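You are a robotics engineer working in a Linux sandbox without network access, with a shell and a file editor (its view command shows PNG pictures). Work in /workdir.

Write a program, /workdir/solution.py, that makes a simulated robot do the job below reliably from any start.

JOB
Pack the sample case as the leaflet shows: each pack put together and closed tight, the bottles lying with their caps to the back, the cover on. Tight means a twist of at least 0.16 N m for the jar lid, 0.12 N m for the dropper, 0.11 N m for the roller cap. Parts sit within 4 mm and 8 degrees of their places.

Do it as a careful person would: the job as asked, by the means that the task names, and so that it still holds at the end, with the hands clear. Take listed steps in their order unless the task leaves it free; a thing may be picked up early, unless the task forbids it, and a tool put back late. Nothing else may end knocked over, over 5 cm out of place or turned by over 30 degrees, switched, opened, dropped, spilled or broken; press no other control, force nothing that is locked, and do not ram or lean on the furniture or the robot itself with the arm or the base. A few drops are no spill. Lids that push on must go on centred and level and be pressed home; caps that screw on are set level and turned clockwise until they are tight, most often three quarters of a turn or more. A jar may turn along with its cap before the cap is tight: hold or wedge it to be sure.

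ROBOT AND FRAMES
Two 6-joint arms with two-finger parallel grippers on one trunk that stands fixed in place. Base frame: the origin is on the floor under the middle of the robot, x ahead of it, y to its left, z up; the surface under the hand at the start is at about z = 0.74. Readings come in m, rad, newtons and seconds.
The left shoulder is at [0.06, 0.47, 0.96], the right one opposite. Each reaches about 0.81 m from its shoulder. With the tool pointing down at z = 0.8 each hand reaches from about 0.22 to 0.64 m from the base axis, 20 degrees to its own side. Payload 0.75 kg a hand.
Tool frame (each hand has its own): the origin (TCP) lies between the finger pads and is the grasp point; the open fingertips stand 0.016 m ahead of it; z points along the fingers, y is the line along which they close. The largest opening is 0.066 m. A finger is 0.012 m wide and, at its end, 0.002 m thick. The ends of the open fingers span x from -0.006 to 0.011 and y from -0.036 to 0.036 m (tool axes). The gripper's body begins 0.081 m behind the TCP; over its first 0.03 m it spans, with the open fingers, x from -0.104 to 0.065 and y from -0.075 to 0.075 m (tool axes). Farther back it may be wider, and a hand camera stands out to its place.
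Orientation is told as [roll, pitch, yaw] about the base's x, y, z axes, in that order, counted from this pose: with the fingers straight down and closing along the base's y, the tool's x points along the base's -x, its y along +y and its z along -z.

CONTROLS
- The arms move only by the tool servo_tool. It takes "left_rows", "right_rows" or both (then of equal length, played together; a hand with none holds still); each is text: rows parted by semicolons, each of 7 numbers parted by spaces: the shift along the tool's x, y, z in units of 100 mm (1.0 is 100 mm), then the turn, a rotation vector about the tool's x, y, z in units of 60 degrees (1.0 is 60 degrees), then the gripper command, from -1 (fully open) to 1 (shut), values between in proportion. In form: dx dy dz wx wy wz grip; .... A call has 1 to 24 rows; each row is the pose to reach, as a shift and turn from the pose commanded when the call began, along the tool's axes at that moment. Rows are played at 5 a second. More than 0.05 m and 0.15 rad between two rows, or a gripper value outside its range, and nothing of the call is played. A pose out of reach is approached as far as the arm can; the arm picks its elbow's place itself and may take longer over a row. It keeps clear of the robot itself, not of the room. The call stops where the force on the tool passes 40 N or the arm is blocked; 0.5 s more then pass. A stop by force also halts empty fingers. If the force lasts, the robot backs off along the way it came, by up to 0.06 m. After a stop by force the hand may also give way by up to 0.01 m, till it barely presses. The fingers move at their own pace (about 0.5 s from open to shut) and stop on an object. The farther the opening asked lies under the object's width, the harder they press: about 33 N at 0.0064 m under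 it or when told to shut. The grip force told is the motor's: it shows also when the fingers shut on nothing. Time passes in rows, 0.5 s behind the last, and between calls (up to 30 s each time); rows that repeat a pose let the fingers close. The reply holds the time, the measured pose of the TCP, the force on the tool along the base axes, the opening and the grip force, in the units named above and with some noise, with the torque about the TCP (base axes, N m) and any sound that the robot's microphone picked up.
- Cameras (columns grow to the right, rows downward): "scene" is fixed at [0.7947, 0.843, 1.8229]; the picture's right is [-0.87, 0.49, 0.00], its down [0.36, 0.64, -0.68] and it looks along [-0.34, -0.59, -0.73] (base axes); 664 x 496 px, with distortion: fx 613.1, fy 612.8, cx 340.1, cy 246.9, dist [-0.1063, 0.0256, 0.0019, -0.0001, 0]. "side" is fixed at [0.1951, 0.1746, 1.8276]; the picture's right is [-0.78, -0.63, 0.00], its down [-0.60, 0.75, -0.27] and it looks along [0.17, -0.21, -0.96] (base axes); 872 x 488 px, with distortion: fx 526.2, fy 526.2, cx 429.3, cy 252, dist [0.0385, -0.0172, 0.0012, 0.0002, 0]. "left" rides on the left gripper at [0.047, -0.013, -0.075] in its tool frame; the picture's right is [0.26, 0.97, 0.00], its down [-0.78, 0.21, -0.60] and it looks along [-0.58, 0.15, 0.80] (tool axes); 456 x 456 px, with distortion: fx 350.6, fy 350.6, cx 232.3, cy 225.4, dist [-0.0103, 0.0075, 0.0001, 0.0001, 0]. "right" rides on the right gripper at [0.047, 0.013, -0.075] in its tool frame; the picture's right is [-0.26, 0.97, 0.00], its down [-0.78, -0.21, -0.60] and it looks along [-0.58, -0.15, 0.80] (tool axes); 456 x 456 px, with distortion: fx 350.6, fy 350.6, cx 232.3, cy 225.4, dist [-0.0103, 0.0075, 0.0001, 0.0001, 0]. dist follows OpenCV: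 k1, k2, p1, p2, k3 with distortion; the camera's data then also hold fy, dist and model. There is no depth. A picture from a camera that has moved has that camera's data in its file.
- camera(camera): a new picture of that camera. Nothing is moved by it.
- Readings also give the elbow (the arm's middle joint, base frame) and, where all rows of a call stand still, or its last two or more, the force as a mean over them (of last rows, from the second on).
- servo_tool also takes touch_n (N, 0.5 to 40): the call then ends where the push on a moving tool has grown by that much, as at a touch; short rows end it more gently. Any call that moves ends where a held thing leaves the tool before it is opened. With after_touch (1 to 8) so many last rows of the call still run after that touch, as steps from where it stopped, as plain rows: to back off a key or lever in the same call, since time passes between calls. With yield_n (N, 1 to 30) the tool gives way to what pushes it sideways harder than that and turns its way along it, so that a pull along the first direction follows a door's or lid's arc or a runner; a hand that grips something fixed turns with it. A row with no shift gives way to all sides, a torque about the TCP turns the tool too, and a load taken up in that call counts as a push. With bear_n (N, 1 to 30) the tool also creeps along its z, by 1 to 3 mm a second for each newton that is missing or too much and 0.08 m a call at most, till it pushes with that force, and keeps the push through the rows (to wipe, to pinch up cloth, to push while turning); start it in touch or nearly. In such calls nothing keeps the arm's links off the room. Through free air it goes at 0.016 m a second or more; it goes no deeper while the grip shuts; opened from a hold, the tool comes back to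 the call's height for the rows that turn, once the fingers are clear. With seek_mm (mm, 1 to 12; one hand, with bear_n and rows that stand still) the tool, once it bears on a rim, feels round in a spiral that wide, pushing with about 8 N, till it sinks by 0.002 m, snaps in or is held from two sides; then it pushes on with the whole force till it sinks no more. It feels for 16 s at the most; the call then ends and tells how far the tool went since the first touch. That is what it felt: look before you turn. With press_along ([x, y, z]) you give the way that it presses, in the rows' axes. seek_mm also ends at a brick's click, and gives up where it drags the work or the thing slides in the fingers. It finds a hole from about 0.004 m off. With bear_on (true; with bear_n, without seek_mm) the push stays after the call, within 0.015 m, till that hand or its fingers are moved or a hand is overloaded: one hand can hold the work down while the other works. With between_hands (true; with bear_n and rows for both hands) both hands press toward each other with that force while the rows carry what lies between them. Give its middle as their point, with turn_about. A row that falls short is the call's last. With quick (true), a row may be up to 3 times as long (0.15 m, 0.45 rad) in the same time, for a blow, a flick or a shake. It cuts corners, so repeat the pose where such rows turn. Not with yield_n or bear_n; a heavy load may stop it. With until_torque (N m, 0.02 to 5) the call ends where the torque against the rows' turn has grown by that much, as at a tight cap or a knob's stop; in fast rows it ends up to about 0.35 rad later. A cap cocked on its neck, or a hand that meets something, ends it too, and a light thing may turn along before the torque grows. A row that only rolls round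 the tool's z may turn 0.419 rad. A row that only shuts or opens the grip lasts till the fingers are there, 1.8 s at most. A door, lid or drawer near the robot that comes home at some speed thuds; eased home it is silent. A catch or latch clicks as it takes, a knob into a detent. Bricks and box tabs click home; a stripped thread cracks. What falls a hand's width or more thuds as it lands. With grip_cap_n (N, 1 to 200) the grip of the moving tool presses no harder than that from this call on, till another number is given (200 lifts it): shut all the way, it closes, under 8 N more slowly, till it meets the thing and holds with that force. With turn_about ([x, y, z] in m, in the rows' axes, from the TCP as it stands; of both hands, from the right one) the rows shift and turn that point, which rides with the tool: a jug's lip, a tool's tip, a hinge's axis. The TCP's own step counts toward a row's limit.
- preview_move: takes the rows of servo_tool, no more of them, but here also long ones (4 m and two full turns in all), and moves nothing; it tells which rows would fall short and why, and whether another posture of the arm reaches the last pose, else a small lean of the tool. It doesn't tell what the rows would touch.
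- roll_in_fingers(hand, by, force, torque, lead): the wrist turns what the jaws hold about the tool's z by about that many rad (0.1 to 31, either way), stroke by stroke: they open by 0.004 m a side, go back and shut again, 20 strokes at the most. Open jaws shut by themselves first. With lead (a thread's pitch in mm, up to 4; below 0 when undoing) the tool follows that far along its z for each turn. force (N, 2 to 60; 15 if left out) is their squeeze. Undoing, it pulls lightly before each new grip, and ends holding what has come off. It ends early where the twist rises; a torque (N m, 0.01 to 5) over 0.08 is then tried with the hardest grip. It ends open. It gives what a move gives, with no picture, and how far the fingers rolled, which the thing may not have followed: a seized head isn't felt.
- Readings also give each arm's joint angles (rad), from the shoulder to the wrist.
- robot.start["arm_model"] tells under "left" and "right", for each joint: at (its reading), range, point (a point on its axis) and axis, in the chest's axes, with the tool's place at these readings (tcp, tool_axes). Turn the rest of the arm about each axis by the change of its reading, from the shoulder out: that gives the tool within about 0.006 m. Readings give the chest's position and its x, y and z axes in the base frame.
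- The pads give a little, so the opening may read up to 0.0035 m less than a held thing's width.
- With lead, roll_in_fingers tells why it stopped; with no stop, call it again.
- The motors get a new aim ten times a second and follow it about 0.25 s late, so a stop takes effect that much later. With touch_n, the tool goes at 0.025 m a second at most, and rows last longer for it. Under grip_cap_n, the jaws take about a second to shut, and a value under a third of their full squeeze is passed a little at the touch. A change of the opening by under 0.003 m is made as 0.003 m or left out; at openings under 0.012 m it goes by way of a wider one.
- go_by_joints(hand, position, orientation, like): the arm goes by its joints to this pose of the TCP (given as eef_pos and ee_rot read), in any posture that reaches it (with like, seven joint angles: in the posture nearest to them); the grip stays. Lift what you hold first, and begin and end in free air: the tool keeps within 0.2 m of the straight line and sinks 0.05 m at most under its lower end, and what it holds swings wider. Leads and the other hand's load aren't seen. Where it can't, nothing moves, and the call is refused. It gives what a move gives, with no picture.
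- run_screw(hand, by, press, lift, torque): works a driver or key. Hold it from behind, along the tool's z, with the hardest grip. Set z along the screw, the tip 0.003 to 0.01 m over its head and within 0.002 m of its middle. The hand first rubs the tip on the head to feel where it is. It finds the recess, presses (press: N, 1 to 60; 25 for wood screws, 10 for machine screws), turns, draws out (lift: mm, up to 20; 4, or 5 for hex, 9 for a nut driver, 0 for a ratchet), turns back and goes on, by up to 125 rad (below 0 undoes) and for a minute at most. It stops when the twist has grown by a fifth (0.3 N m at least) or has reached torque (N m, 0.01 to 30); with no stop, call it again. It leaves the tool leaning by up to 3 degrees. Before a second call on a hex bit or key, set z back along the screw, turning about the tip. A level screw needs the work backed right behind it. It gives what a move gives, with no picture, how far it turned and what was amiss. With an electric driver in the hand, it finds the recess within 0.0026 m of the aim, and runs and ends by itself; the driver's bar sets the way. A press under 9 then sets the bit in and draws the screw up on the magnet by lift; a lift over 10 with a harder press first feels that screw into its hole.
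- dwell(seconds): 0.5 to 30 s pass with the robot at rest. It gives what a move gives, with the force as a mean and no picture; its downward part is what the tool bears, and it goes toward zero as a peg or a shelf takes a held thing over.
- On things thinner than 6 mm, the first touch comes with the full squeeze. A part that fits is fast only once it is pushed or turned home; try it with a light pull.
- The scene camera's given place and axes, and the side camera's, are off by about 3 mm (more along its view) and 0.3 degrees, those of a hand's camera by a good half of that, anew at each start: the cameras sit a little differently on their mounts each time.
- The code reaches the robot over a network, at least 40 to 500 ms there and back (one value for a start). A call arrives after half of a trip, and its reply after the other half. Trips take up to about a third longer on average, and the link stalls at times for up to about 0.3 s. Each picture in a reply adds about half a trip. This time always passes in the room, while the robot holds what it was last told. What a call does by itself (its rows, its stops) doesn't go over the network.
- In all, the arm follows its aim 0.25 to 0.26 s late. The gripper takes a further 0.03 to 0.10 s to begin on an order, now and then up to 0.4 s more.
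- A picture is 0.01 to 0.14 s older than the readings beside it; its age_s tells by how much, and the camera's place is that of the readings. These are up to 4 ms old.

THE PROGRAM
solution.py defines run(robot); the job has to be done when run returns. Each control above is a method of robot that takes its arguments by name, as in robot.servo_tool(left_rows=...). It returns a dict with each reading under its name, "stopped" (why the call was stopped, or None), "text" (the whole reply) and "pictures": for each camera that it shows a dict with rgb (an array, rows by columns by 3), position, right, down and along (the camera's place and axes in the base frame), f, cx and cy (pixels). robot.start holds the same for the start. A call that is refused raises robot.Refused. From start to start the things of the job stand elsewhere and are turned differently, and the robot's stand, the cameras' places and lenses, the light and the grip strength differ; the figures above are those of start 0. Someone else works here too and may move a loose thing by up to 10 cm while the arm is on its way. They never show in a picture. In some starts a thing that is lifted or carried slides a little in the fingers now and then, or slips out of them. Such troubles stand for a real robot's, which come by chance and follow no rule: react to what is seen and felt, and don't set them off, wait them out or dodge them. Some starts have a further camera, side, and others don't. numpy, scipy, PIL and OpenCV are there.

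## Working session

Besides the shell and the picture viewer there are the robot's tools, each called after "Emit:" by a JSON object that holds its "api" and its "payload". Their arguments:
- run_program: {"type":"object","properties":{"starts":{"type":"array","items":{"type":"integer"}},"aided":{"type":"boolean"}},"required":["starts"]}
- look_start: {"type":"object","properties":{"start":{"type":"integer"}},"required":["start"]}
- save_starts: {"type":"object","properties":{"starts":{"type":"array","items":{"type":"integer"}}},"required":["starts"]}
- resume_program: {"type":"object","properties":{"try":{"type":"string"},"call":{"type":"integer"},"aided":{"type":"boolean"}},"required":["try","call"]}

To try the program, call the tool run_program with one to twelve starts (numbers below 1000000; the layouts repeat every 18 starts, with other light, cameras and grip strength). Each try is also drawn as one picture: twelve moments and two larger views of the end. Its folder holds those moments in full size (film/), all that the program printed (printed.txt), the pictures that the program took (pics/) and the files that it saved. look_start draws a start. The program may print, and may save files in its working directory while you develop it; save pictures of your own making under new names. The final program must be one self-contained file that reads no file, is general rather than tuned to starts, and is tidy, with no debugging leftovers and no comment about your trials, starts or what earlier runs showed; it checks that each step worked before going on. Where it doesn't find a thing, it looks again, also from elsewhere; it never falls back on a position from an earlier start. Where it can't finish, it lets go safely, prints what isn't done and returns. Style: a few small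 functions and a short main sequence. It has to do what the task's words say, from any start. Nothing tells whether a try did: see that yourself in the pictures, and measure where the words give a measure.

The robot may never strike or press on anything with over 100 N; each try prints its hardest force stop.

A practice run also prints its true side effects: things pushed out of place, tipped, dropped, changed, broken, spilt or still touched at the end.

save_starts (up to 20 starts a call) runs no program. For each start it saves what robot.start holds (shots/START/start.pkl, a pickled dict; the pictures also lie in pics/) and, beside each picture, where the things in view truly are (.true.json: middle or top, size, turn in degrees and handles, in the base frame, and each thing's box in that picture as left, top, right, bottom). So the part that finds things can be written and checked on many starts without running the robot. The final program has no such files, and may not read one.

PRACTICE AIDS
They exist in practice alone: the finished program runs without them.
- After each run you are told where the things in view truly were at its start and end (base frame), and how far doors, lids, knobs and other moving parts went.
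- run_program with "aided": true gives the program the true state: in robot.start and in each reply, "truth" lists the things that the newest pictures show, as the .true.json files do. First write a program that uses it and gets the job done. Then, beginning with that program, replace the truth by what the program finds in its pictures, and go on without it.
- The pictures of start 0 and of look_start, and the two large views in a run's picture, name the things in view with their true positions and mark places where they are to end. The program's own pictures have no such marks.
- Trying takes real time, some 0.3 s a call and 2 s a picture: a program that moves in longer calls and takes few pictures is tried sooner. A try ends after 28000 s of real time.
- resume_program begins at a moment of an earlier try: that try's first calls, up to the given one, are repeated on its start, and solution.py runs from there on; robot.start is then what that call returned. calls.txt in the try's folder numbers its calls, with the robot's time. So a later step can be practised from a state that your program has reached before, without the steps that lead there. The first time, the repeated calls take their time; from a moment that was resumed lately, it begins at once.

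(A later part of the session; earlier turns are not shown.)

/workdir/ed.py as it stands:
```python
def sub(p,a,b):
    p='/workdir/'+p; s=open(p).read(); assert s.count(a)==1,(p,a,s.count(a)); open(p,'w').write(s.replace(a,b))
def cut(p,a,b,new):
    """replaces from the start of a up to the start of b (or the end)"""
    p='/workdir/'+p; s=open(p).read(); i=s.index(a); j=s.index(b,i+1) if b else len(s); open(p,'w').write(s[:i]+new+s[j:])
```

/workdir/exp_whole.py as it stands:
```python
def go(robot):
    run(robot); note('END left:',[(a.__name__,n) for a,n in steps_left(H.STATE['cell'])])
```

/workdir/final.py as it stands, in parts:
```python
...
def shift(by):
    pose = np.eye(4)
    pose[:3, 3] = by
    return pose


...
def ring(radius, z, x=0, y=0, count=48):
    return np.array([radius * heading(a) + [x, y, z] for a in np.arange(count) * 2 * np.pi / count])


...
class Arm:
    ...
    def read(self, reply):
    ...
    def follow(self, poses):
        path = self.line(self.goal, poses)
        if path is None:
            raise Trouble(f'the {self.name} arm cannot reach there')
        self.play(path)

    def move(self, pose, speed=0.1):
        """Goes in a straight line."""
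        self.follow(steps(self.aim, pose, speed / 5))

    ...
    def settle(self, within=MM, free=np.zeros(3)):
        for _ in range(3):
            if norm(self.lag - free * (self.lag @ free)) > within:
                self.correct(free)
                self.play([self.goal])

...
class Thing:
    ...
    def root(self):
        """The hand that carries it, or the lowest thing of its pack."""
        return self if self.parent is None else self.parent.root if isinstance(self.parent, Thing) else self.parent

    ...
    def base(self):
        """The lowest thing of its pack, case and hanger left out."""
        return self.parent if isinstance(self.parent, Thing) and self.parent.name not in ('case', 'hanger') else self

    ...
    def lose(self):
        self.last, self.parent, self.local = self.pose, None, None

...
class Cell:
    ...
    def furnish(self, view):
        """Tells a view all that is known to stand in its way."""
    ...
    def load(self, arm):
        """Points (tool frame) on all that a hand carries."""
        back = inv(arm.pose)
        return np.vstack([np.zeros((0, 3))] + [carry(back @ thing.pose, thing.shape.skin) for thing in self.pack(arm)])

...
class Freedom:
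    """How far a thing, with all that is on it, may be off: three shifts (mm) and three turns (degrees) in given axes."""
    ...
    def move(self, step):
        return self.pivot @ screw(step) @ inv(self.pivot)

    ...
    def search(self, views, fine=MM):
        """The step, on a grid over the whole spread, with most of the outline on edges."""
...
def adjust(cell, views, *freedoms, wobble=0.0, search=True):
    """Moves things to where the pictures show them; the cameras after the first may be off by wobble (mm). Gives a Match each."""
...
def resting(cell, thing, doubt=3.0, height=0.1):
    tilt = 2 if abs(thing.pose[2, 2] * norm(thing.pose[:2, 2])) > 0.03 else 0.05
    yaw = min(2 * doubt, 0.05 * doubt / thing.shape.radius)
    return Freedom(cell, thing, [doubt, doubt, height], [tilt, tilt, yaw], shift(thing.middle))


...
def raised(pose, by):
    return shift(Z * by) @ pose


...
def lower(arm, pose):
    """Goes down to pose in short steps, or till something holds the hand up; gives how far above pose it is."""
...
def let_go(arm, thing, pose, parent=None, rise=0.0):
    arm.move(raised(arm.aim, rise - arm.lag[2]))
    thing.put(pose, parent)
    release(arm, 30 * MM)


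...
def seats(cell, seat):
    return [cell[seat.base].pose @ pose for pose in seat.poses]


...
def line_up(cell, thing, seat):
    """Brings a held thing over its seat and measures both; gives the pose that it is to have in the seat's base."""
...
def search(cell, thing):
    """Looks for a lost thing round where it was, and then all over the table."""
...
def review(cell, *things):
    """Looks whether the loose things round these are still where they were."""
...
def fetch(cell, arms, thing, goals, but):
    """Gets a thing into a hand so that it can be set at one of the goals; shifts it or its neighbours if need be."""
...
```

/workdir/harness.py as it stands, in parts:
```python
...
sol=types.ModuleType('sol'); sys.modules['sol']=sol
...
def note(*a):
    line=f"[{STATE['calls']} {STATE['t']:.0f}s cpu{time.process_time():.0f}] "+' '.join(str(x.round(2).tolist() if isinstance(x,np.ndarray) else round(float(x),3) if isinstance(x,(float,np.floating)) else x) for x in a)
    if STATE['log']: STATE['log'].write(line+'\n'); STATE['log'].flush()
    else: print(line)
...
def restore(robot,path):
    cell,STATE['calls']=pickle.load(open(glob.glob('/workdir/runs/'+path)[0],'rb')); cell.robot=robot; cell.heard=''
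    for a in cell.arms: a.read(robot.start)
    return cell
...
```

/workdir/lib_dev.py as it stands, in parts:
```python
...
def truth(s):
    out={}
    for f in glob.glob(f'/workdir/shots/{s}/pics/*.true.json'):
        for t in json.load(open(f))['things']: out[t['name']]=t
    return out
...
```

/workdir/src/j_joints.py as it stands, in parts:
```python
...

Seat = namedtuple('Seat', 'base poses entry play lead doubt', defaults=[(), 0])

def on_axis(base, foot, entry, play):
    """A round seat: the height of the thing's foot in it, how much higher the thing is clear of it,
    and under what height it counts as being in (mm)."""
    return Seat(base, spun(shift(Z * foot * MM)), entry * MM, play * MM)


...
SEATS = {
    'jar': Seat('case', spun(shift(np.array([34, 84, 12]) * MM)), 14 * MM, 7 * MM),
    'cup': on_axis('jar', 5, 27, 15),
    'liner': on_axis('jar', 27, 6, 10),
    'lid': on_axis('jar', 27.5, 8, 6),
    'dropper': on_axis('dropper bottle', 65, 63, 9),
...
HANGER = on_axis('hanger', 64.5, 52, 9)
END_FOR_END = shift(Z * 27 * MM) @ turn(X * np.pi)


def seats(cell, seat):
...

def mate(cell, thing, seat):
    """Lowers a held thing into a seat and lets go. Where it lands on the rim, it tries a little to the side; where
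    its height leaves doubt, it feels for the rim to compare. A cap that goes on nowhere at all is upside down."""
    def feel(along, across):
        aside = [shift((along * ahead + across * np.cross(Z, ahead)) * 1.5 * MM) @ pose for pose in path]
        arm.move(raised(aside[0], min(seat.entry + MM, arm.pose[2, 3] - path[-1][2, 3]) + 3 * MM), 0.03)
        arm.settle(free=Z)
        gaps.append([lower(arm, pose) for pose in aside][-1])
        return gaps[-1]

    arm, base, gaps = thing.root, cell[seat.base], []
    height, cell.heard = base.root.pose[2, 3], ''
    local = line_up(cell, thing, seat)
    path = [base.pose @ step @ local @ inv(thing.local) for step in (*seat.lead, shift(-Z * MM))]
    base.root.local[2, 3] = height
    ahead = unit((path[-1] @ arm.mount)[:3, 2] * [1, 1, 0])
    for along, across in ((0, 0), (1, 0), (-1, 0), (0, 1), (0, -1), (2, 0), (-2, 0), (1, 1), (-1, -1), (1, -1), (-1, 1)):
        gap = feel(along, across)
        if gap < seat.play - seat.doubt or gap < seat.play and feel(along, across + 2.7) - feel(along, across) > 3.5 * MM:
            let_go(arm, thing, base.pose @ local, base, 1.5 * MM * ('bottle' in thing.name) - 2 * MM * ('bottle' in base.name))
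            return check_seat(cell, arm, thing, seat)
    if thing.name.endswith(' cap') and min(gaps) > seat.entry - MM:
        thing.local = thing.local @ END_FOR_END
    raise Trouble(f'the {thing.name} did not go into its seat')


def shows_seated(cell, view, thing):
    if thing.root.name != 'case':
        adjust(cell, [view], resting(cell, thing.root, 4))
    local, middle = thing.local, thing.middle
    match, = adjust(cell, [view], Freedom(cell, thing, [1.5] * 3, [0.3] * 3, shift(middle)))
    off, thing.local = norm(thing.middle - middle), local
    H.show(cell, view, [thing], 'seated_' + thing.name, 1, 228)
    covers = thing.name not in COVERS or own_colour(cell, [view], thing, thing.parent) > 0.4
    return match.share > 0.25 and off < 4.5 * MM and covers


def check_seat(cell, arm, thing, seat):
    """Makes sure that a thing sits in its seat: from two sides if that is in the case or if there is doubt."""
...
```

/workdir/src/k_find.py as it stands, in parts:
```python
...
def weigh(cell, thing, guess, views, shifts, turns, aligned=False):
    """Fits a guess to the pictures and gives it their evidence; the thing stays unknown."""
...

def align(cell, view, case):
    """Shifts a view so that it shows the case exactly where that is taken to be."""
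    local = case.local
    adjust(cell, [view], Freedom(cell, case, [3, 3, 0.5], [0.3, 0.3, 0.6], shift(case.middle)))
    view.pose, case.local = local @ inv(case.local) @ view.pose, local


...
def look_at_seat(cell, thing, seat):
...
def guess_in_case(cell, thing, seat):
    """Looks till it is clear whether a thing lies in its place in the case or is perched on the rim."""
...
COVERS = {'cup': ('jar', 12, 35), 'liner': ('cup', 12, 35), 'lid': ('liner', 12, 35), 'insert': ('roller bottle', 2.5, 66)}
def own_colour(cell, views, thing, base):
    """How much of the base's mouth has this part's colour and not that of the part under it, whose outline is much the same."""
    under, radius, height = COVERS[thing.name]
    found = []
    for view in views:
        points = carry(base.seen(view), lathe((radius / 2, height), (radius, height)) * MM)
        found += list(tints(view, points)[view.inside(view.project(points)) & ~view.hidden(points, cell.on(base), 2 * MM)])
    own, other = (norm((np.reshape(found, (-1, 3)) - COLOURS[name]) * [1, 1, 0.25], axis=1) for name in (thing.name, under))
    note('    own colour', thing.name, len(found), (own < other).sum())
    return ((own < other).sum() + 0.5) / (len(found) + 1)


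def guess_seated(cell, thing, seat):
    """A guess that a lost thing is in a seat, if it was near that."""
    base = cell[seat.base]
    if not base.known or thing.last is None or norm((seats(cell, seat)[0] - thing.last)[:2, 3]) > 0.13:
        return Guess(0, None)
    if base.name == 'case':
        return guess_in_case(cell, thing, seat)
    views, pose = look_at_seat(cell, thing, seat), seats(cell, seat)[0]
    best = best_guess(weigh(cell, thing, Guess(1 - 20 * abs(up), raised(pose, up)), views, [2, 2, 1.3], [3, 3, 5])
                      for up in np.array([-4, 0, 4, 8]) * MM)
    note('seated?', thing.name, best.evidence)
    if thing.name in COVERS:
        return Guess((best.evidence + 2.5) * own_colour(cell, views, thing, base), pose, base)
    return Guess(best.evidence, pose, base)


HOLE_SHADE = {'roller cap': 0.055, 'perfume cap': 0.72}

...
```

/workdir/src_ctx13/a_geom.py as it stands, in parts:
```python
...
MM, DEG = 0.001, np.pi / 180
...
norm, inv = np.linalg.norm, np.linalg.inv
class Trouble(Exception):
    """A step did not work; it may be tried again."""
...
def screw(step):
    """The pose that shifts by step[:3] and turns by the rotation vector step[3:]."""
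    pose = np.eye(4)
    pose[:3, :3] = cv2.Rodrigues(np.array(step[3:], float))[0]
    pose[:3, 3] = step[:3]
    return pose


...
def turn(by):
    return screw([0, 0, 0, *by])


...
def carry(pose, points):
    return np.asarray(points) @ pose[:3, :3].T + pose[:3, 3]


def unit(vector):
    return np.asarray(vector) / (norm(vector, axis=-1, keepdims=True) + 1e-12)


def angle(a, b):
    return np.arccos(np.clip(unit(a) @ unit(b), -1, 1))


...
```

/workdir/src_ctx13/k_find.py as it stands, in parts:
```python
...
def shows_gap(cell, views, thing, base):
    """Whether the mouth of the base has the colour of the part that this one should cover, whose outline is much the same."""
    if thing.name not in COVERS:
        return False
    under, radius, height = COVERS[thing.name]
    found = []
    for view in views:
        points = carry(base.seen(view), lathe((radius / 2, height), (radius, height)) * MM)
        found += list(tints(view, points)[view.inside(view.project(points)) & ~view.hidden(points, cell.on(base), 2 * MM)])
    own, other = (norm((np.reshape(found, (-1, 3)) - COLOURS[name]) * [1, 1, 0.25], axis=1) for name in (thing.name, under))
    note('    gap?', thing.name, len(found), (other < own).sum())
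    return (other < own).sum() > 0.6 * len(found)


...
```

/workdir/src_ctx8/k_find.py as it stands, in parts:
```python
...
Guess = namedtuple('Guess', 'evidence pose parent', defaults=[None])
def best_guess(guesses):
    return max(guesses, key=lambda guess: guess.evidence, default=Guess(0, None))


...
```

```bash
cd /workdir; cat harness.py; cat expbase.py; cat exp_jar.py
```

```text
"""dev: loads the sources into one namespace, logs, checkpoints"""
import os
os.environ.setdefault('OPENBLAS_NUM_THREADS','1')
import sys,glob,pickle,time,types,traceback,json
import numpy as np,cv2
cv2.setNumThreads(1)
np.set_printoptions(suppress=True,linewidth=250)
sol=types.ModuleType('sol'); sys.modules['sol']=sol
STATE=dict(calls=0,t=0,log=None,pics=0,cell=None,t0=time.time())
def note(*a):
    line=f"[{STATE['calls']} {STATE['t']:.0f}s cpu{time.process_time():.0f}] "+' '.join(str(x.round(2).tolist() if isinstance(x,np.ndarray) else round(float(x),3) if isinstance(x,(float,np.floating)) else x) for x in a)
    if STATE['log']: STATE['log'].write(line+'\n'); STATE['log'].flush()
    else: print(line)
sol.note=note; sol.H=sys.modules[__name__]
for f in sorted(glob.glob('/workdir/src/*.py')): exec(compile(open(f).read(),f,'exec'),sol.__dict__)
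NAMES={'cream jar':'jar','inner cup':'cup','jar liner':'liner','jar lid':'lid','powder compact':'compact','case cover':'cover','roller insert':'insert','kitting board':'board','sample case':'case','dropper hanger':'hanger'}
class Spy:
    def __init__(s,robot): s.robot=robot; s.start=robot.start; s.Refused=robot.Refused; s.truth={}; s.take(robot.start); s.last=robot.start; s.picture=None
    def take(s,r):
        for t in r.get('truth',[]) or []:
            n=NAMES.get(t['name'],t['name']); old=s.truth.get(n)
            if 'pictures' in r and r['pictures'] or not old: s.truth[n]=dict(t,call=STATE['calls'])
    def __getattr__(s,name):
        def f(**kw):
            STATE['calls']+=1
            try: r=getattr(s.robot,name)(**kw)
            except s.Refused as e:
                STATE['calls']-=1; note('  REFUSED',name,str(e),{k:np.round(v,3).tolist() if isinstance(v,list) else v[:60] if isinstance(v,str) else v for k,v in kw.items()},[(s.last[h+'_joint angles'],s.last[h+'_eef_pos']) for h in('left','right') if kw.get('hand',h)==h]); raise
            s.take(r); STATE['t']=r.get('time_s',STATE['t'])
            if 'time_s' in r:
                s.last=r
                extra=[l for l in r['text'].split('\n') if not l.startswith(('left_','right_','time_s','chest','truth','hardest press','stops so far','hardest force')) and 'joints allow' not in l]
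                if extra: note('  said',name,extra,[r[h+'_joint angles'] for h in('left','right')] if r.get('stopped') else '')
            else: s.picture=r['pictures'][kw['camera']]; STATE['pics']+=1
            return r
        return f
def begin(robot):
    STATE['log']=open('log.txt','w'); return Spy(robot)
def save(cell,tag):
    robot=cell.robot
    if not isinstance(robot,Spy): return
    cell.robot=None
    pickle.dump((cell,STATE['calls']),open(f"cp_{STATE['calls']:04d}_{tag}.pkl",'wb')); cell.robot=robot; note('==',tag)
def restore(robot,path):
    cell,STATE['calls']=pickle.load(open(glob.glob('/workdir/runs/'+path)[0],'rb')); cell.robot=robot; cell.heard=''
    for a in cell.arms: a.read(robot.start)
    return cell
def check(cell,*things):
    robot=cell.robot
    if not isinstance(robot,Spy) or not robot.truth: return
    out=[]
    for th in things:
        t=robot.truth.get(th.name)
        if t and th.known:
            d=(th.middle-t['centre'])*1000; tilt=sol.angle(th.pose[:3,2],sol.Z)/sol.DEG
            out.append(f"{th.name} d={d.round(1).tolist()} tilt {tilt:.0f}/{t['tilt']:.0f}"+(f" yaw {np.degrees(np.arctan2(*th.pose[1::-1,2])):.0f}/{t['yaw']:.0f}" if tilt>10 else '')+('' if t['call']>=STATE['calls']-8 else ' OLD'))
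    note('    true?',*out)
def true_pose(t,name):
    s=sol; h=t['size'][2]
    if name=='board': return s.shift([*t['centre'][:2],0.75])
    if name in('case','hanger'): return s.shift([*t['centre'][:2],0.75])
    T=s.shift(t['centre'])@s.turn(s.Z*t['yaw']*s.DEG)@s.turn(s.Y*t['tilt']*s.DEG)@s.shift([0,0,-h/2])
    return T@s.shift([0,0,0.052]) if name=='dropper' else T

import copyreg
def _shape(key): return SH[key]
SH=dict(sol.SHAPES,LEAFLET=sol.TABLE,TABLE=sol.TABLE,UNKNOWN=sol.UNKNOWN,STAND=sol.STAND); KEY={id(v):k for k,v in SH.items()}
copyreg.pickle(sol.Shape,lambda s:(_shape,(KEY[id(s)],)) if id(s) in KEY else (object.__new__,(sol.Shape,),s.__dict__))
copyreg.pickle(sol.View,lambda v:(type(None),()))
_look=sol.Cell.look
def look(cell,arm=None):
    v=_look(cell,arm); robot=cell.robot
    if isinstance(robot,Spy):
        os.makedirs('looks',exist_ok=True); cell.robot=None; v.tag=f"{STATE['calls']:04d}"
        pickle.dump((cell,arm,robot.picture,robot.truth),open(f"looks/{v.tag}.pkl",'wb')); cell.robot=robot
    return v
sol.Cell.look=look
class Fake:
    Refused=KeyError
    def __init__(s,p): s.p=p
    def dwell(s,**k): return {}
    def camera(s,camera): return {'pictures':{camera:s.p}}
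def replay(path):
    cell,arm,p,truth=pickle.load(open(path,'rb')); cell.robot=Fake(p); v=_look(cell,arm); v.truth=truth; v.tag=os.path.basename(path)[:-4]; return cell,v
def overlay(cell,v,things,k=2,half=None,at=None):
    from devvis import draw
    cell.furnish(v); p=v.project(sol.carry(things[0].seen(v),things[0].shape.middle) if at is None else at)
    return draw(sol.__dict__,v,[(t.shape,t.seen(v),[t]) for t in things],k,None if half is None else (*p,half))
def show(cell,v,things,tag,k=2,half=110):
    cv2.imwrite(f"s_{STATE['calls']:04d}_{tag}.jpg",overlay(cell,v,things,k,half)[...,::-1])

def crash():
    t,e,tb=sys.exc_info(); note('CRASH',t.__name__,e,'|',' < '.join(f'{f.name}:{f.lineno}' for f in traceback.extract_tb(tb)[::-1]))
_init=Cell.__init__
def _new(s,robot): _init(s,robot); H.STATE['cell']=s
Cell.__init__=_new
def resume(robot,path):
    cell=H.restore(robot,path); H.STATE['cell']=cell
    try: work(cell)
    except Trouble as t: note('GAVE UP',t); empty_hands(cell)
    for a in cell.arms: cell.park(a)
    note('END left:',[(a.__name__,n) for a,n in steps_left(cell)])
def truth(robot,*names):
    robot.camera(camera='scene')
    for n in names:
        t=robot.truth[n]; note('  TRUE',n,(np.array(t['centre'])*1000).round(),t['yaw'],t['tilt'],'' if t['call']==H.STATE['calls'] else 'OLD')
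def snap(robot,cam,tag):
    cv2.imwrite(f's_{tag}.jpg',(255*(robot.camera(camera=cam)['pictures'][cam]['rgb'][...,::-1]/255)**.75).astype(np.uint8))
def go(robot):
    cell=H.restore(robot,'007_start9/cp_cal.pkl'); L,R=cell.left,cell.right
    for a in cell.arms: a.home=a.goal
    T=robot.truth; robot.camera(camera='scene')
    cell['perfume bottle'].put(cell['perfume bottle'].pose@turn(Z*np.pi/2))
    cell['insert'].put(lying(dict(centre=[.516,-.368,.7575],yaw=38,size=[0,0,.02]),180)); cell['roller cap'].put(lying(dict(centre=[.344,-.417,.76],yaw=4,size=[0,0,.027]),180))
    cell['case'].put(shift(cell['case'].pose[:3,3]))
    for n in('jar','cup','liner','lid'):
        fit_on(cell,[L],n); truth(robot,n); note(cell[n].middle*1000)
    H.save(cell,'lidon')
    run_down(cell,L,cell['lid']); truth(robot,'jar','lid')
    H.save(cell,'lifted')
    taker,seen=tighten(cell,cell['jar'],.16); truth(robot,'jar','lid')
    release(taker); cell['lid'].local=shift(Z*.0225); H.save(cell,'tight')
```

```bash
cd /workdir; awk '/== put_in_lid/{p=1} /== screw_tight_lid/{p=0} p' runs/056_start206/log.txt | cut -c1-170 | grep -v "adjust ('[cdhrp]"; for r in 200 205 206 208; do ls runs/056_start$r/cp_*lid*; done; ls runs/055_start139/cp_*lid* runs/055_start133/cp_*lid* runs/051_start3[45]/cp_*lid*
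```

```text
[393 868s cpu221] == put_in_lid
[400 881s cpu222]   adjust ('lid', [-0.2, 0.4, -0.0, 0.0, 0.0, -0.0], 0.67) [88]
[404 888s cpu223] grasp lid left 1.522 [-1.1, 0.79, -0.28, -0.23, 0.54, -2.73]
[407 896s cpu223]   adjust ('lid', [-0.2, 1.1, 0.0, -0.0, 0.0, -0.2], 0.63) [107]
[407 896s cpu223]     true? lid d=[-5.1, 7.6, 0.8] tilt 0/0
[411 901s cpu223]   closed on lid 52.8 [-0.63, 0.24, 0.02]
[414 903s cpu224]   held lid [4.42, 4.34, 1.46] 0.28 [0.8, -0.4, -0.9, -0.1, -3.3, 0.1]
[420 919s cpu224]   held lid [5.15, 4.63, 2.86] 0.405 [0.4, -0.4, -0.1, -0.0, 1.9, 0.1]
[426 924s cpu224]   held lid [5.1, 5.14, 2.76] 0.421 [0.0, 0.2, -0.2, 0.1, 0.8, 0.0]
[426 924s cpu224]   adjust ('lid', [-0.0, -0.1, 0.1, 0.0, 0.0, 0.1], 0.57) ('case', [-0.0, 0.0, -0.3, -0.0, -0.0, 0.0], 0.82) [96, 96, 215, 0, 0, 0, 212, 0, 0, 0]
[426 924s cpu224]     true? lid d=[-7.1, 10.0, 0.6] tilt 0/1 jar d=[-7.7, 9.8, -0.3] tilt 0/0
[431 929s cpu224]     lowered [0.7, -2.5, -6.3] [-2.15, 1.97, -6.32] tips 49.599 over 10.32
[434 932s cpu224]     lowered [1.5, -2.3, -6.5] [-2.3, 2.56, -6.51] tips 49.804 over 10.513
[437 935s cpu224]     lowered [2.3, -1.9, -5.1] [-1.64, 1.41, -5.11] tips 48.34 over 9.113
[442 940s cpu224]     lowered [0.4, -1.6, -4.2] [-1.69, 1.67, -7.74] tips 47.134 over 7.74
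[448 946s cpu224]     lowered [-0.2, -1.4, -3.3] [-1.0, 0.4, -6.28] tips 45.54 over 6.281
[452 950s cpu224]     lowered [-1.0, -4.1, -6.6] [-1.21, 1.5, -6.64] tips 49.15 over 9.73
[455 953s cpu224]     lowered [-0.0, -1.7, -5.4] [-1.09, 0.39, -5.42] tips 48.734 over 9.418
[460 958s cpu224]     lowered [-2.2, -2.2, -2.9] [-0.21, 0.32, -6.54] tips 45.981 over 6.541
[466 964s cpu224]     lowered [-0.3, -3.3, -5.4] [-2.69, 1.51, -5.44] tips 47.748 over 8.624
[470 968s cpu224]     lowered [-0.1, -2.3, -6.1] [-0.6, 0.43, -6.11] tips 49.483 over 9.982
[474 972s cpu224]     lowered [-1.5, -1.1, -3.6] [-1.95, 0.58, -7.25] tips 46.557 over 7.25
[474 972s cpu224] TROUBLE the lid did not go into its seat
[477 975s cpu224] == put_in_lid
[483 990s cpu225]   held lid [5.55, 5.48, 3.74] 0.528 [-0.2, -0.1, 0.0, -0.0, -2.1, 0.0]
[489 995s cpu225]   held lid [5.79, 5.4, 2.01] 0.332 [-0.5, -0.1, -0.6, 0.1, -0.7, 0.1]
[489 995s cpu225]   adjust ('lid', [0.3, 0.1, 0.4, 0.1, -0.9, 0.0], 0.55) ('case', [-0.0, 0.3, -0.0, 0.0, -0.0, 0.0], 0.75) [96, 96, 177, 0, 0, 0, 173, 0, 0, 0]
[489 995s cpu225]     true? lid d=[-6.5, 9.1, 1.0] tilt 1/0 jar d=[-7.9, 10.8, -0.0] tilt 0/0
[493 1000s cpu225]     lowered [-2.3, -1.9, -1.9] [-0.31, -0.41, -1.76] tips 41.35 over 1.759
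[498 1004s cpu225]   adjust ('lid', [0.3, 1.2, 0.8, -0.0, -0.0, -0.0], 0.85) [103]
[498 1004s cpu225]     own colour lid 96 93
[498 1004s cpu225]     true? lid d=[-6.9, 8.8, -0.0] tilt 0/0
runs/056_start200/cp_0375_put_in_lid.pkl
runs/056_start200/cp_0433_screw_tight_lid.pkl
runs/056_start200/cp_0446_screw_tight_lid.pkl
runs/056_start200/cp_0471_screw_tight_lid.pkl
runs/056_start200/cp_0538_screw_tight_lid.pkl
runs/056_start200/cp_0570_screw_tight_lid.pkl
runs/056_start200/cp_0664_screw_tight_lid.pkl
runs/056_start200/cp_0695_screw_tight_lid.pkl
runs/056_start205/cp_0381_put_in_lid.pkl
runs/056_start205/cp_0433_screw_tight_lid.pkl
runs/056_start206/cp_0393_put_in_lid.pkl
runs/056_start206/cp_0477_put_in_lid.pkl
runs/056_start206/cp_0498_screw_tight_lid.pkl
runs/056_start208/cp_0393_put_in_lid.pkl
runs/056_start208/cp_0449_screw_tight_lid.pkl
runs/051_start34/cp_0477_put_in_lid.pkl
runs/051_start34/cp_0518_screw_tight_lid.pkl
runs/051_start35/cp_0449_put_in_lid.pkl
runs/051_start35/cp_0484_screw_tight_lid.pkl
runs/055_start133/cp_0383_put_in_lid.pkl
runs/055_start133/cp_0441_screw_tight_lid.pkl
runs/055_start139/cp_0415_put_in_lid.pkl
runs/055_start139/cp_0466_screw_tight_lid.pkl
```

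```bash
cd /workdir; cp exp.py exp_whole.py; cat > exp.py <<'EOF'
def go(robot):
    cell=H.restore(robot,'056_start206/cp_0393*'); H.STATE['cell']=cell
    thing=cell['lid']; seat=SEATS['lid']; base=cell['jar']
    review(cell,thing,base)
    fetch(cell,cell.arms,thing,seats(cell,seat),cell.on(base.root)); arm=thing.root
    height=base.root.pose[2,3]; local=line_up(cell,thing,seat)
    goal=base.pose@shift(-Z*MM)@local@inv(thing.local)
    for k,(x,y) in enumerate([(0,0)]+[(x,y) for x in(-2.4,-1.2,0,1.2,2.4) for y in(-2.4,-1.2,0,1.2,2.4)]):
        pose=shift([x*MM,y*MM,0])@goal
        arm.move(raised(pose,12*MM),0.03); arm.settle(free=Z)
        gaps=[lower(arm,pose)]
        for r in (2,3.5):
            if gaps[-1]>4.5*MM:
                aim=arm.aim
                arm.follow([shift(o)@aim for o in ring(r*MM,0,count=10)]+[aim])
                gaps.append(lower(arm,pose))
        note('RES',x,y,np.array(gaps)*1000,arm.force)
        arm.move(raised(arm.aim,12*MM),0.03)
        if k%5==0: truth(robot,'lid','jar','case')
EOF
```

```text
(no output)
```

Emit:
{"api": "resume_program", "payload": {"try": "056_start206", "call": 393, "aided": true}}

```text
start 206: the program ran to its end; ended at 1117 s after 215 calls; force stops 0; side effects: case lid is still touched; picture: runs/057_start206/film.png
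truly, at the start (base frame, m): cream jar middle [0.348, 0.396, 0.766], turned 55.0 degrees; inner cup middle [0.344, 0.299, 0.764], turned 87.0 degrees; jar liner middle [0.362, 0.192, 0.754], turned -90.0 degrees; dropper bottle middle [0.377, -0.347, 0.788], turned -91.0 degrees; roller bottle middle [0.421, -0.355, 0.781], turned -147.0 degrees; perfume bottle middle [0.56, -0.368, 0.791], turned -138.0 degrees; powder compact middle [0.361, -0.034, 0.759], turned -109.0 degrees; case cover middle [0.486, 0.295, 0.787], turned -87.0 degrees; jar lid middle [0.328, -0.117, 0.758], turned -40.0 degrees; dropper middle [0.537, -0.23, 0.809], turned -90.0 degrees; roller insert middle [0.379, -0.458, 0.757], turned 92.0 degrees; roller cap middle [0.549, -0.428, 0.76], turned 54.0 degrees; perfume cap middle [0.331, -0.384, 0.763], turned 105.0 degrees; dropper hanger middle [0.537, -0.23, 0.782], turned -90.0 degrees; kitting board middle [0.452, -0.03, 0.745], turned -90.0 degrees; sample case middle [0.497, -0.03, 0.763], turned -90.0 degrees
truly, at the end (base frame, m): cream jar middle [0.531, 0.06, 0.786], turned -60.0 degrees; inner cup middle [0.531, 0.059, 0.789], turned -42.0 degrees; jar liner middle [0.532, 0.057, 0.801], turned 151.0 degrees; dropper bottle middle [0.377, -0.347, 0.788], turned -91.0 degrees; roller bottle middle [0.421, -0.355, 0.781], turned -147.0 degrees; perfume bottle middle [0.56, -0.368, 0.791], turned -139.0 degrees; powder compact middle [0.361, -0.034, 0.759], turned -109.0 degrees; case cover middle [0.486, 0.295, 0.787], turned -87.0 degrees; jar lid middle [0.532, 0.057, 0.805], turned -23.0 degrees; dropper middle [0.537, -0.23, 0.809], turned -90.0 degrees; roller insert middle [0.379, -0.458, 0.757], turned 92.0 degrees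; roller cap middle [0.549, -0.428, 0.76], turned 54.0 degrees; perfume cap middle [0.331, -0.384, 0.763], turned 105.0 degrees; sample case middle [0.499, -0.024, 0.763], turned -88.0 degrees; kitting board middle [0.452, -0.03, 0.745], turned -90.0 degrees; sample case leaflet middle [0.758, -0.06, 0.873], turned -94.0 degrees
```

```bash
cd /workdir; grep "RES\|TRUE\|true?\|said\|CRASH" runs/057_start206/log.txt | cut -c1-150
```

```text
[407 896s cpu4]     true? lid d=[-5.0, 7.5, 0.8] tilt 0/0
[420 910s cpu4]     true? lid d=[-6.8, 10.1, 1.7] tilt 0/0 jar d=[-7.5, 10.1, -0.1] tilt 0/0
[424 914s cpu5] RES 0 0 [1.84] [-0.5, 1.5, 6.5]
[426 916s cpu5]   TRUE lid [530.0, 55.0, 805.0] -24.0 1 
[426 916s cpu5]   TRUE jar [530.0, 55.0, 785.0] -62.0 1 
[426 916s cpu5]   TRUE case [496.0, -29.0, 763.0] -90.0 0 
[433 922s cpu5] RES -2.4 -2.4 [2.08] [1.0, 4.0, 6.9]
[440 930s cpu5] RES -2.4 -1.2 [1.93] [0.3, 2.4, 7.4]
[449 940s cpu5] RES -2.4 0 [9.25, 2.05] [-3.0, 0.9, 6.4]
[454 945s cpu5] RES -2.4 1.2 [1.87] [-1.2, 0.8, 6.0]
[462 953s cpu5] RES -2.4 2.4 [1.82] [-2.9, 0.1, 5.7]
[464 954s cpu5]   TRUE lid [528.0, 56.0, 806.0] -23.0 0 
[464 954s cpu5]   TRUE jar [528.0, 56.0, 786.0] -63.0 0 
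[464 954s cpu5]   TRUE case [495.0, -29.0, 763.0] -89.0 0 
[473 967s cpu5] RES -1.2 -2.4 [14.98, 16.15, 2.99] [-2.8, 3.3, 5.7]
[478 972s cpu5] RES -1.2 -1.2 [2.81] [0.0, 0.9, 6.0]
[485 979s cpu5] RES -1.2 0 [2.56] [0.2, 0.1, 6.4]
[490 984s cpu5] RES -1.2 1.2 [2.72] [0.1, -0.8, 6.4]
[498 992s cpu5] RES -1.2 2.4 [2.76] [-2.5, 0.4, 5.8]
[500 993s cpu5]   TRUE lid [528.0, 57.0, 805.0] -23.0 3 
[500 993s cpu5]   TRUE jar [528.0, 58.0, 786.0] -65.0 3 
[500 993s cpu5]   TRUE case [495.0, -27.0, 763.0] -89.0 0 
[509 1005s cpu5] RES 0 -2.4 [15.81, 16.48, 3.85] [-5.9, 5.8, 6.9]
[514 1011s cpu5] RES 0 -1.2 [3.68] [0.8, -0.3, 6.6]
[521 1018s cpu5] RES 0 0 [3.77] [-0.9, 1.1, 7.5]
[526 1023s cpu5] RES 0 1.2 [3.69] [-0.1, -0.6, 6.9]
[533 1030s cpu5] RES 0 2.4 [3.63] [-7.1, 2.6, 8.7]
[535 1031s cpu5]   TRUE lid [530.0, 56.0, 806.0] -23.0 6 
[535 1031s cpu5]   TRUE jar [529.0, 58.0, 787.0] -65.0 6 
[535 1031s cpu5]   TRUE case [496.0, -26.0, 763.0] -89.0 0 
[542 1037s cpu5] RES 1.2 -2.4 [4.04] [-3.3, 6.0, 10.5]
[548 1044s cpu5] RES 1.2 -1.2 [4.32] [-3.0, 2.9, 7.2]
[553 1049s cpu5] RES 1.2 0 [4.22] [-4.8, 4.1, 6.5]
[559 1055s cpu5] RES 1.2 1.2 [4.33] [-0.3, 0.3, 7.2]
[566 1062s cpu5] RES 1.2 2.4 [4.27] [-2.3, -0.4, 7.6]
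[568 1063s cpu5]   TRUE lid [532.0, 57.0, 807.0] -23.0 8 
[568 1063s cpu5]   TRUE jar [530.0, 60.0, 787.0] -64.0 8 
[568 1063s cpu5]   TRUE case [497.0, -24.0, 763.0] -88.0 0 
[575 1070s cpu5] RES 2.4 -2.4 [4.34] [-9.8, 8.9, 8.8]
[582 1080s cpu5] RES 2.4 -1.2 [4.7, 4.8, 4.75] [12.5, -9.0, -2.9]
[591 1093s cpu5] RES 2.4 0 [4.54, 4.83, 4.81] [12.5, -9.1, -3.0]
[599 1105s cpu6] RES 2.4 1.2 [4.55, 4.57, 4.66] [11.8, -9.9, -3.6]
[606 1116s cpu6] RES 2.4 2.4 [4.66, 4.85, 4.69] [11.8, -9.3, -2.3]
[608 1117s cpu6]   TRUE lid [532.0, 57.0, 805.0] -23.0 9 
[608 1117s cpu6]   TRUE jar [531.0, 60.0, 786.0] -60.0 9 
[608 1117s cpu6]   TRUE case [499.0, -24.0, 763.0] -88.0 0 
```

```bash
cd /workdir; python3 - <<'EOF'
import glob,re,pickle
import harness as H
from sol import *
for f in sorted(glob.glob('runs/05[156]*/log.txt')):
    step=None;last=None;d=f[:-8]
    for l in open(f):
        m=re.search(r'== (\w+)',l)
        if m: step=m.group(1)
        if step=='put_in_lid':
            m=re.search(r'^\[(\d+).*lowered.*over (\S+)',l)
            if m: last=int(m.group(1)),float(m.group(2))
        if step=='screw_tight_lid' and 'stroke' in l: st=l.split('stroke')[1].strip(); break
    if not last: continue
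    fs=[x for x in sorted(glob.glob(d+'/looks/*.pkl')) if int(x[-8:-4])>last[0]]
    T=pickle.load(open(fs[0],'rb'))[3]
    print(d[5:],round(last[1],1),'lid-jar',((np.array(T['lid']['centre'])-T['jar']['centre'])*1000).round(1),T['lid']['tilt'],'stroke',st)
EOF
```

```text
051_start30 1.9 lid-jar [ 0.  0. 20.] 0 stroke 96 -1.052 0.11
051_start31 2.3 lid-jar [ 0.  0. 20.] 0 stroke 104 -0.577 0.2
051_start32 2.1 lid-jar [ 0.  0. 20.] 0 stroke 64 -0.827 0.1
051_start33 2.2 lid-jar [ 0.  0. 20.] 0 stroke 96 -10.991 0.14
051_start34 5.9 lid-jar [ 0.  0. 20.] 0 stroke 88 -0.796 0.12
051_start35 5.8 lid-jar [ 0.  0. 20.] 0 stroke 88 4.378 0.15
055_start127 1.9 lid-jar [ 0.  0. 20.] 0 stroke 96 -0.615 0.13
055_start129 2.7 lid-jar [ 0.  0. 20.] 0 stroke 120 -9.591 0.09
055_start131 2.0 lid-jar [ 0.  0. 20.] 0 stroke 64 -0.529 0.11
055_start132 2.3 lid-jar [ 0.  0. 20.] 0 stroke 88 -0.994 0.19
055_start133 2.3 lid-jar [ 0.  0. 20.] 0 stroke 112 2.208 0.1
055_start135 1.5 lid-jar [ 0.  0. 20.] 0 stroke 320 -2.733 0.01
055_start136 2.1 lid-jar [ 0.  0. 20.] 0 stroke 56 -0.236 0.18
055_start137 2.3 lid-jar [ 0.  0. 20.] 0 stroke 328 -1.29 0.03
055_start138 2.7 lid-jar [ 0.  0. 20.] 0 stroke 96 -0.853 0.09
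055_start139 5.7 lid-jar [ 0.  0. 20.] 0 stroke 104 -0.897 0.19
055_start141 2.2 lid-jar [ 0.  0. 20.] 0 stroke 96 -11.237 0.13
056_start200 6.0 lid-jar [ 4. -5. 21.] 23 stroke 96 -11.237 0.13
056_start201 2.6 lid-jar [ 0.  0. 20.] 0 stroke 128 -0.998 0.16
056_start202 2.5 lid-jar [ 0.  0. 20.] 0 stroke 96 -0.505 0.1
056_start203 2.3 lid-jar [ 0.  0. 20.] 0 stroke 56 -0.243 0.12
056_start204 2.2 lid-jar [ 0.  0. 20.] 0 stroke 88 -0.725 0.18
056_start205 5.3 lid-jar [ 0.  0. 20.] 0 stroke 112 3.198 0.16
056_start206 1.8 lid-jar [ 0.  0. 20.] 0 stroke 104 -0.717 0.19
056_start207 2.0 lid-jar [ 0.  0. 20.] 0 stroke 320 -2.383 0.0
056_start208 2.4 lid-jar [ 0.  0. 20.] 0 stroke 48 -0.171 0.16
056_start209 2.4 lid-jar [ 0.  0. 20.] 0 stroke 328 -1.929 0.04
056_start210 2.1 lid-jar [ 0.  0. 20.] 0 stroke 96 -0.461 0.1
```

```bash
cd /workdir; cp exp_whole.py exp.py; grep -n "def ring" -A5 src/a_geom.py; python3 - <<'EOF'
from ed import *
cut('src/k_find.py',"def guess_seated(","HOLE_SHADE =",'''def slants(shape, pose):
    """The poses in which a flat round part that has slid to one side rests aslant on its seat."""
    middle = carry(pose, shape.middle)
    return [screw([*middle + way * tilt * 15 * MM + Z * 2 * MM, *np.cross(Z, way) * tilt]) @ shift(-middle) @ pose
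            for way in ring(1, 0, count=8) for tilt in (14 * DEG, 26 * DEG)]


def guess_seated(cell, thing, seat):
    """A guess that a lost thing is in a seat or aslant on it, if it was near that."""
    base = cell[seat.base]
    if not base.known or thing.last is None or norm((seats(cell, seat)[0] - thing.last)[:2, 3]) > 0.13:
        return Guess(0, None)
    if base.name == 'case':
        return guess_in_case(cell, thing, seat)
    views, pose = look_at_seat(cell, thing, seat), seats(cell, seat)[0]
    seated = best_guess(weigh(cell, thing, Guess(1 - 20 * abs(up), raised(pose, up)), views, [2, 2, 1.3], [3, 3, 5])
                        for up in np.array([-4, 0, 4, 8]) * MM)
    aslant = [weigh(cell, thing, Guess(0.8, slant), views, [2, 2, 1.3], [5, 5, 5])
              for slant in slants(thing.shape, pose) if base.name == 'jar']
    best = best_guess([Guess(seated.evidence + 2.5 * (thing.name == 'insert'), pose, base),
                       *(guess for guess in aslant if angle(guess.pose[:3, 2], Z) > 9 * DEG)])
    note('seated?', thing.name, seated.evidence, best.evidence, best.parent is base)
    return best._replace(evidence=best.evidence * own_colour(cell, views, thing, base))


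''')
sub('src/k_find.py','''    under, radius, height = COVERS[thing.name]
    found = []
''','''    if thing.name not in COVERS:
        return 1.0
    under, radius, height = COVERS[thing.name]
    found = []
''')
sub('src/j_joints.py',"""    covers = thing.name not in COVERS or own_colour(cell, [view], thing, thing.parent) > 0.4
    return match.share > 0.25 and off < 4.5 * MM and covers
""","""    return match.share > 0.25 and off < 4.5 * MM and own_colour(cell, [view], thing, thing.parent) > 0.4
""")
sub('src/j_joints.py',"'base poses entry play lead doubt', defaults=[(), 0])","'base poses entry play lead doubt rub', defaults=[(), 0, 0])")
sub('src/j_joints.py',"on_axis('jar', 27.5, 8, 6),","on_axis('jar', 27.5, 8, 4.5)._replace(rub=2.5 * MM),")
cut('src/j_joints.py','def mate(','def shows_seated(','''def mate(cell, thing, seat):
    """Lowers a held thing into a seat and lets go. Where it lands on the rim, it rubs round or tries a little to the side;
    where its height leaves doubt, it feels for the rim to compare. A cap that goes on nowhere at all is upside down."""
    def feel(along, across):
        aside = [shift((along * ahead + across * np.cross(Z, ahead)) * 1.5 * MM) @ pose for pose in path]
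        arm.move(raised(aside[0], min(seat.entry + MM, arm.pose[2, 3] - path[-1][2, 3]) + 3 * MM), 0.03)
        arm.settle(free=Z)
        gaps.append([lower(arm, pose) for pose in aside][-1])
        if seat.rub and gaps[-1] > seat.play:
            arm.follow([shift(step) @ arm.aim for step in ring(seat.rub, 0, count=12)] + [arm.aim])
            gaps[-1] = lower(arm, aside[-1])
        return gaps[-1]

    arm, base, gaps = thing.root, cell[seat.base], []
    height, cell.heard = base.root.pose[2, 3], ''
    local = line_up(cell, thing, seat)
    path = [base.pose @ step @ local @ inv(thing.local) for step in (*seat.lead, shift(-Z * MM))]
    base.root.local[2, 3] = height
    ahead = unit((path[-1] @ arm.mount)[:3, 2] * [1, 1, 0])
    for count, (along, across) in enumerate(SIDESTEPS):
        gap = feel(along, across) - 0.15 * MM * count
        if gap < seat.play - seat.doubt or gap < seat.play and feel(along, across + 2.7) - feel(along, across) > 3.5 * MM:
            let_go(arm, thing, base.pose @ local, base, 1.5 * MM * ('bottle' in thing.name) - 2 * MM * ('bottle' in base.name))
            return check_seat(cell, arm, thing, seat)
    if thing.name.endswith(' cap') and min(gaps) > seat.entry - MM:
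        thing.local = thing.local @ END_FOR_END
    raise Trouble(f'the {thing.name} did not go into its seat')


''')
sub('src/j_joints.py',"END_FOR_END = shift(Z * 27 * MM) @ turn(X * np.pi)\n","END_FOR_END = shift(Z * 27 * MM) @ turn(X * np.pi)\nSIDESTEPS = (0, 0), (1, 0), (-1, 0), (0, 1), (0, -1), (2, 0), (-2, 0), (1, 1), (-1, -1), (1, -1), (-1, 1)\n")
EOF
cat > tslant.py <<'EOF'
from tspot import *
import re
sol.note=lambda *a: print('   ',*[round(float(x),2) if isinstance(x,float) else x for x in a],end=' ') if a[0]=='seated?' else None
def test(run,name,lo,hi):
    cell,views=load(run,lo,hi); t=cell[name]; T=views[-1].truth
    if t.known: t.lose()
    def las(cell,thing,seat):
        for v in views: cell.furnish(v)
        adjust(cell,views,resting(cell,cell['case'],4),wobble=1); return views
    sol.look_at_seat=las; print(run,name,len(views),end=' ')
    g=guess_seated(cell,t,SEATS[name])
    print(round(g.evidence,2),'tilt',round(angle(g.pose[:3,2],Z)/DEG),T[name]['tilt'],((carry(g.pose,t.shape.middle)-cell['jar'].middle)*1e3).round(1),((np.array(T[name]['centre'])-T['jar']['centre'])*1e3).round())
test('056_start200','lid',422,425); test('056_start200','lid',430,433)
for f in sorted(glob.glob('runs/056*/log.txt')):
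    for m in re.finditer(r'^\[(\d+).*own colour (lid|liner|cup)',open(f).read(),re.M):
        if '200' not in f: test(f[5:-8],m.group(2),int(m.group(1)),int(m.group(1)))
EOF
time python3 tslant.py
```

```text
88:def ring(radius, z, x=0, y=0, count=48):
89-    return np.array([radius * heading(a) + [x, y, z] for a in np.arange(count) * 2 * np.pi / count])
90-
91-
92-def rectangle(length, width, z, x=0, y=0):
93-    return np.array([[x + i * length / 2, y + j * width / 2, z] for i, j in ((1, 1), (-1, 1), (-1, -1), (1, -1))])
056_start200 lid 2     seated? lid 0.27 7.16 False 7.14 tilt 22 23 [ 3.7 -5.6 21.9] [ 4. -5. 21.]
056_start200 lid 2     seated? lid 1.1 6.73 False 6.72 tilt 22 23 [ 3.9 -5.4 21.6] [ 4. -5. 21.]
056_start201 cup 1     seated? cup 7.27 7.27 True 7.24 tilt 0 0 [ 0. -0.  3.] [1. 0. 3.]
056_start201 liner 1     seated? liner 7.79 7.79 True 7.75 tilt 0 0 [ 0. -0. 15.] [ 0.  0. 15.]
056_start201 lid 1     seated? lid 1.49 3.05 False 3.03 tilt 22 0 [-5.  -0.6 22.6] [ 0.  0. 20.]
056_start202 cup 1     seated? cup 6.26 6.26 True 6.23 tilt 0 0 [-0.  0.  3.] [-1.  0.  3.]
056_start202 liner 1     seated? liner 7.65 7.65 True 7.61 tilt 0 0 [-0.  0. 15.] [-1.  0. 15.]
056_start202 lid 1     seated? lid 6.09 6.09 True 5.68 tilt 0 0 [-0.  0. 20.] [ 0.  0. 20.]
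056_start203 cup 1     seated? cup 8.5 8.5 True 8.46 tilt 0 0 [-0. -0.  3.] [0. 0. 3.]
056_start203 liner 1     seated? liner 7.6 7.6 True 7.56 tilt 0 0 [-0. -0. 15.] [ 0.  1. 15.]
056_start203 lid 1     seated? lid 0.91 3.97 False 3.95 tilt 11 0 [-5.2  1.6 21.2] [ 0.  0. 20.]
056_start204 cup 1     seated? cup 7.71 7.71 True 7.67 tilt 0 0 [-0. -0.  3.] [ 0. -1.  3.]
056_start204 liner 1     seated? liner 6.66 6.66 True 6.63 tilt 0 0 [-0. -0. 15.] [ 0.  1. 15.]
056_start204 lid 1     seated? lid 5.81 5.81 True 5.78 tilt 0 0 [-0.  0. 20.] [ 0.  0. 20.]
056_start205 cup 1     seated? cup 8.51 8.51 True 8.47 tilt 0 0 [-0. -0.  3.] [0. 0. 3.]
056_start205 liner 1     seated? liner 8.31 8.31 True 8.27 tilt 0 0 [-0.  0. 15.] [-1. -1. 15.]
056_start205 lid 1     seated? lid 7.48 7.48 True 7.44 tilt 0 0 [-0.  0. 20.] [ 0.  0. 20.]
056_start206 cup 1     seated? cup 8.4 8.4 True 8.35 tilt 0 0 [ 0. -0.  3.] [0. 0. 3.]
056_start206 liner 1     seated? liner 7.99 7.99 True 7.95 tilt 0 0 [ 0. -0. 15.] [-1.  0. 15.]
056_start206 lid 1     seated? lid 1.01 1.01 True 1.0 tilt 0 0 [-0. -0. 20.] [ 0.  0. 20.]
056_start207 cup 1     seated? cup 8.29 8.29 True 8.25 tilt 0 0 [-0. -0.  3.] [0. 1. 3.]
056_start207 liner 1     seated? liner 7.98 7.98 True 7.94 tilt 0 0 [-0. -0. 15.] [-1.  1. 15.]
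056_start207 lid 1     seated? lid 3.46 3.46 True 3.15 tilt 0 0 [-0. -0. 20.] [ 0.  0. 20.]
056_start208 cup 1     seated? cup 9.14 9.14 True 9.09 tilt 0 0 [-0. -0.  3.] [0. 0. 3.]
056_start208 liner 1     seated? liner 7.58 7.58 True 7.54 tilt 0 0 [-0. -0. 15.] [-1.  0. 15.]
056_start208 lid 1     seated? lid 0.09 3.12 False 3.1 tilt 23 0 [-5.9  0.  21.5] [ 0.  0. 20.]
056_start209 cup 1     seated? cup 9.06 9.06 True 9.02 tilt 0 0 [-0. -0.  3.] [1. 0. 3.]
056_start209 liner 1     seated? liner 8.15 8.15 True 8.1 tilt 0 0 [-0. -0. 15.] [ 0.  0. 15.]
056_start209 lid 1     seated? lid 0.35 4.58 False 4.55 tilt 11 0 [ 0.6 -3.2 22.7] [ 0.  0. 20.]
056_start210 cup 1     seated? cup 8.18 8.18 True 8.14 tilt 0 0 [-0. -0.  3.] [0. 1. 3.]
056_start210 liner 1     seated? liner 4.08 4.08 True 4.06 tilt 0 0 [-0.  0. 15.] [ 0. -1. 15.]
056_start210 lid 1     seated? lid 5.45 5.45 True 5.43 tilt 0 0 [-0.  0. 20.] [ 0.  0. 20.]
real	0m12.994s
user	0m12.656s
sys	0m0.124s
```

```bash
cd /workdir; python3 - <<'EOF'
from ed import *
cut('src/k_find.py',"    views, pose = look_at_seat(cell, thing, seat), seats(cell, seat)[0]\n    seated = best_guess","    best = best_guess([Guess(seated.evidence + 2.5",'''    views, pose = look_at_seat(cell, thing, seat), seats(cell, seat)[0]
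    for view in views:
        align(cell, view, base.root)
    seated = best_guess(weigh(cell, thing, Guess(1 - 20 * abs(up), raised(pose, up)), views, [2, 2, 1.3], [3, 3, 1], True)
                        for up in np.array([-4, 0, 4, 8]) * MM)
    aslant = [weigh(cell, thing, Guess(0.8, slant), views, [2, 2, 1.3], [3, 3, 1], True)
              for slant in slants(thing.shape, pose) if base.name == 'jar']
''')
sub('src/k_find.py','''def align(cell, view, case):
    """Shifts a view so that it shows the case exactly where that is taken to be."""
    local = case.local
    adjust(cell, [view], Freedom(cell, case, [3, 3, 0.5], [0.3, 0.3, 0.6], shift(case.middle)))
    view.pose, case.local = local @ inv(case.local) @ view.pose, local
''','''def align(cell, view, thing):
    """Shifts a view so that it shows a loose thing exactly where that is taken to be."""
    local = thing.local
    adjust(cell, [view], Freedom(cell, thing, [3, 3, 0.5], [0.3, 0.3, 0.6], shift(thing.middle)))
    view.pose, thing.local = local @ inv(thing.local) @ view.pose, local
''')
EOF
time python3 tslant.py | grep "lid"
```

```text
056_start200 lid 2     seated? lid 2.52 5.75 False 5.73 tilt 22 23 [ 3.8 -5.2 20.8] [ 4. -5. 21.]
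056_start200 lid 2     seated? lid 1.71 6.14 False 6.12 tilt 22 23 [ 3.8 -5.4 20.6] [ 4. -5. 21.]
056_start201 lid 1     seated? lid 7.16 7.16 True 7.13 tilt 0 0 [-0. -0. 20.] [ 0.  0. 20.]
056_start202 lid 1     seated? lid 6.37 6.37 True 5.94 tilt 0 0 [-0.  0. 20.] [ 0.  0. 20.]
056_start203 lid 1     seated? lid 6.47 6.47 True 6.44 tilt 0 0 [-0. -0. 20.] [ 0.  0. 20.]
056_start204 lid 1     seated? lid 6.0 6.0 True 5.97 tilt 0 0 [-0.  0. 20.] [ 0.  0. 20.]
056_start205 lid 1     seated? lid 7.45 7.45 True 7.42 tilt 0 0 [-0.  0. 20.] [ 0.  0. 20.]
056_start206 lid 1     seated? lid 7.46 7.46 True 7.42 tilt 0 0 [-0. -0. 20.] [ 0.  0. 20.]
056_start207 lid 1     seated? lid 6.96 6.96 True 6.35 tilt 0 0 [-0. -0. 20.] [ 0.  0. 20.]
056_start208 lid 1     seated? lid 6.0 6.0 True 5.97 tilt 0 0 [-0. -0. 20.] [ 0.  0. 20.]
056_start209 lid 1     seated? lid 6.64 6.64 True 6.6 tilt 0 0 [-0.  0. 20.] [ 0.  0. 20.]
056_start210 lid 1     seated? lid 5.68 5.68 True 5.65 tilt 0 0 [-0.  0. 20.] [ 0.  0. 20.]
real	0m20.258s
user	0m19.942s
sys	0m0.127s
```

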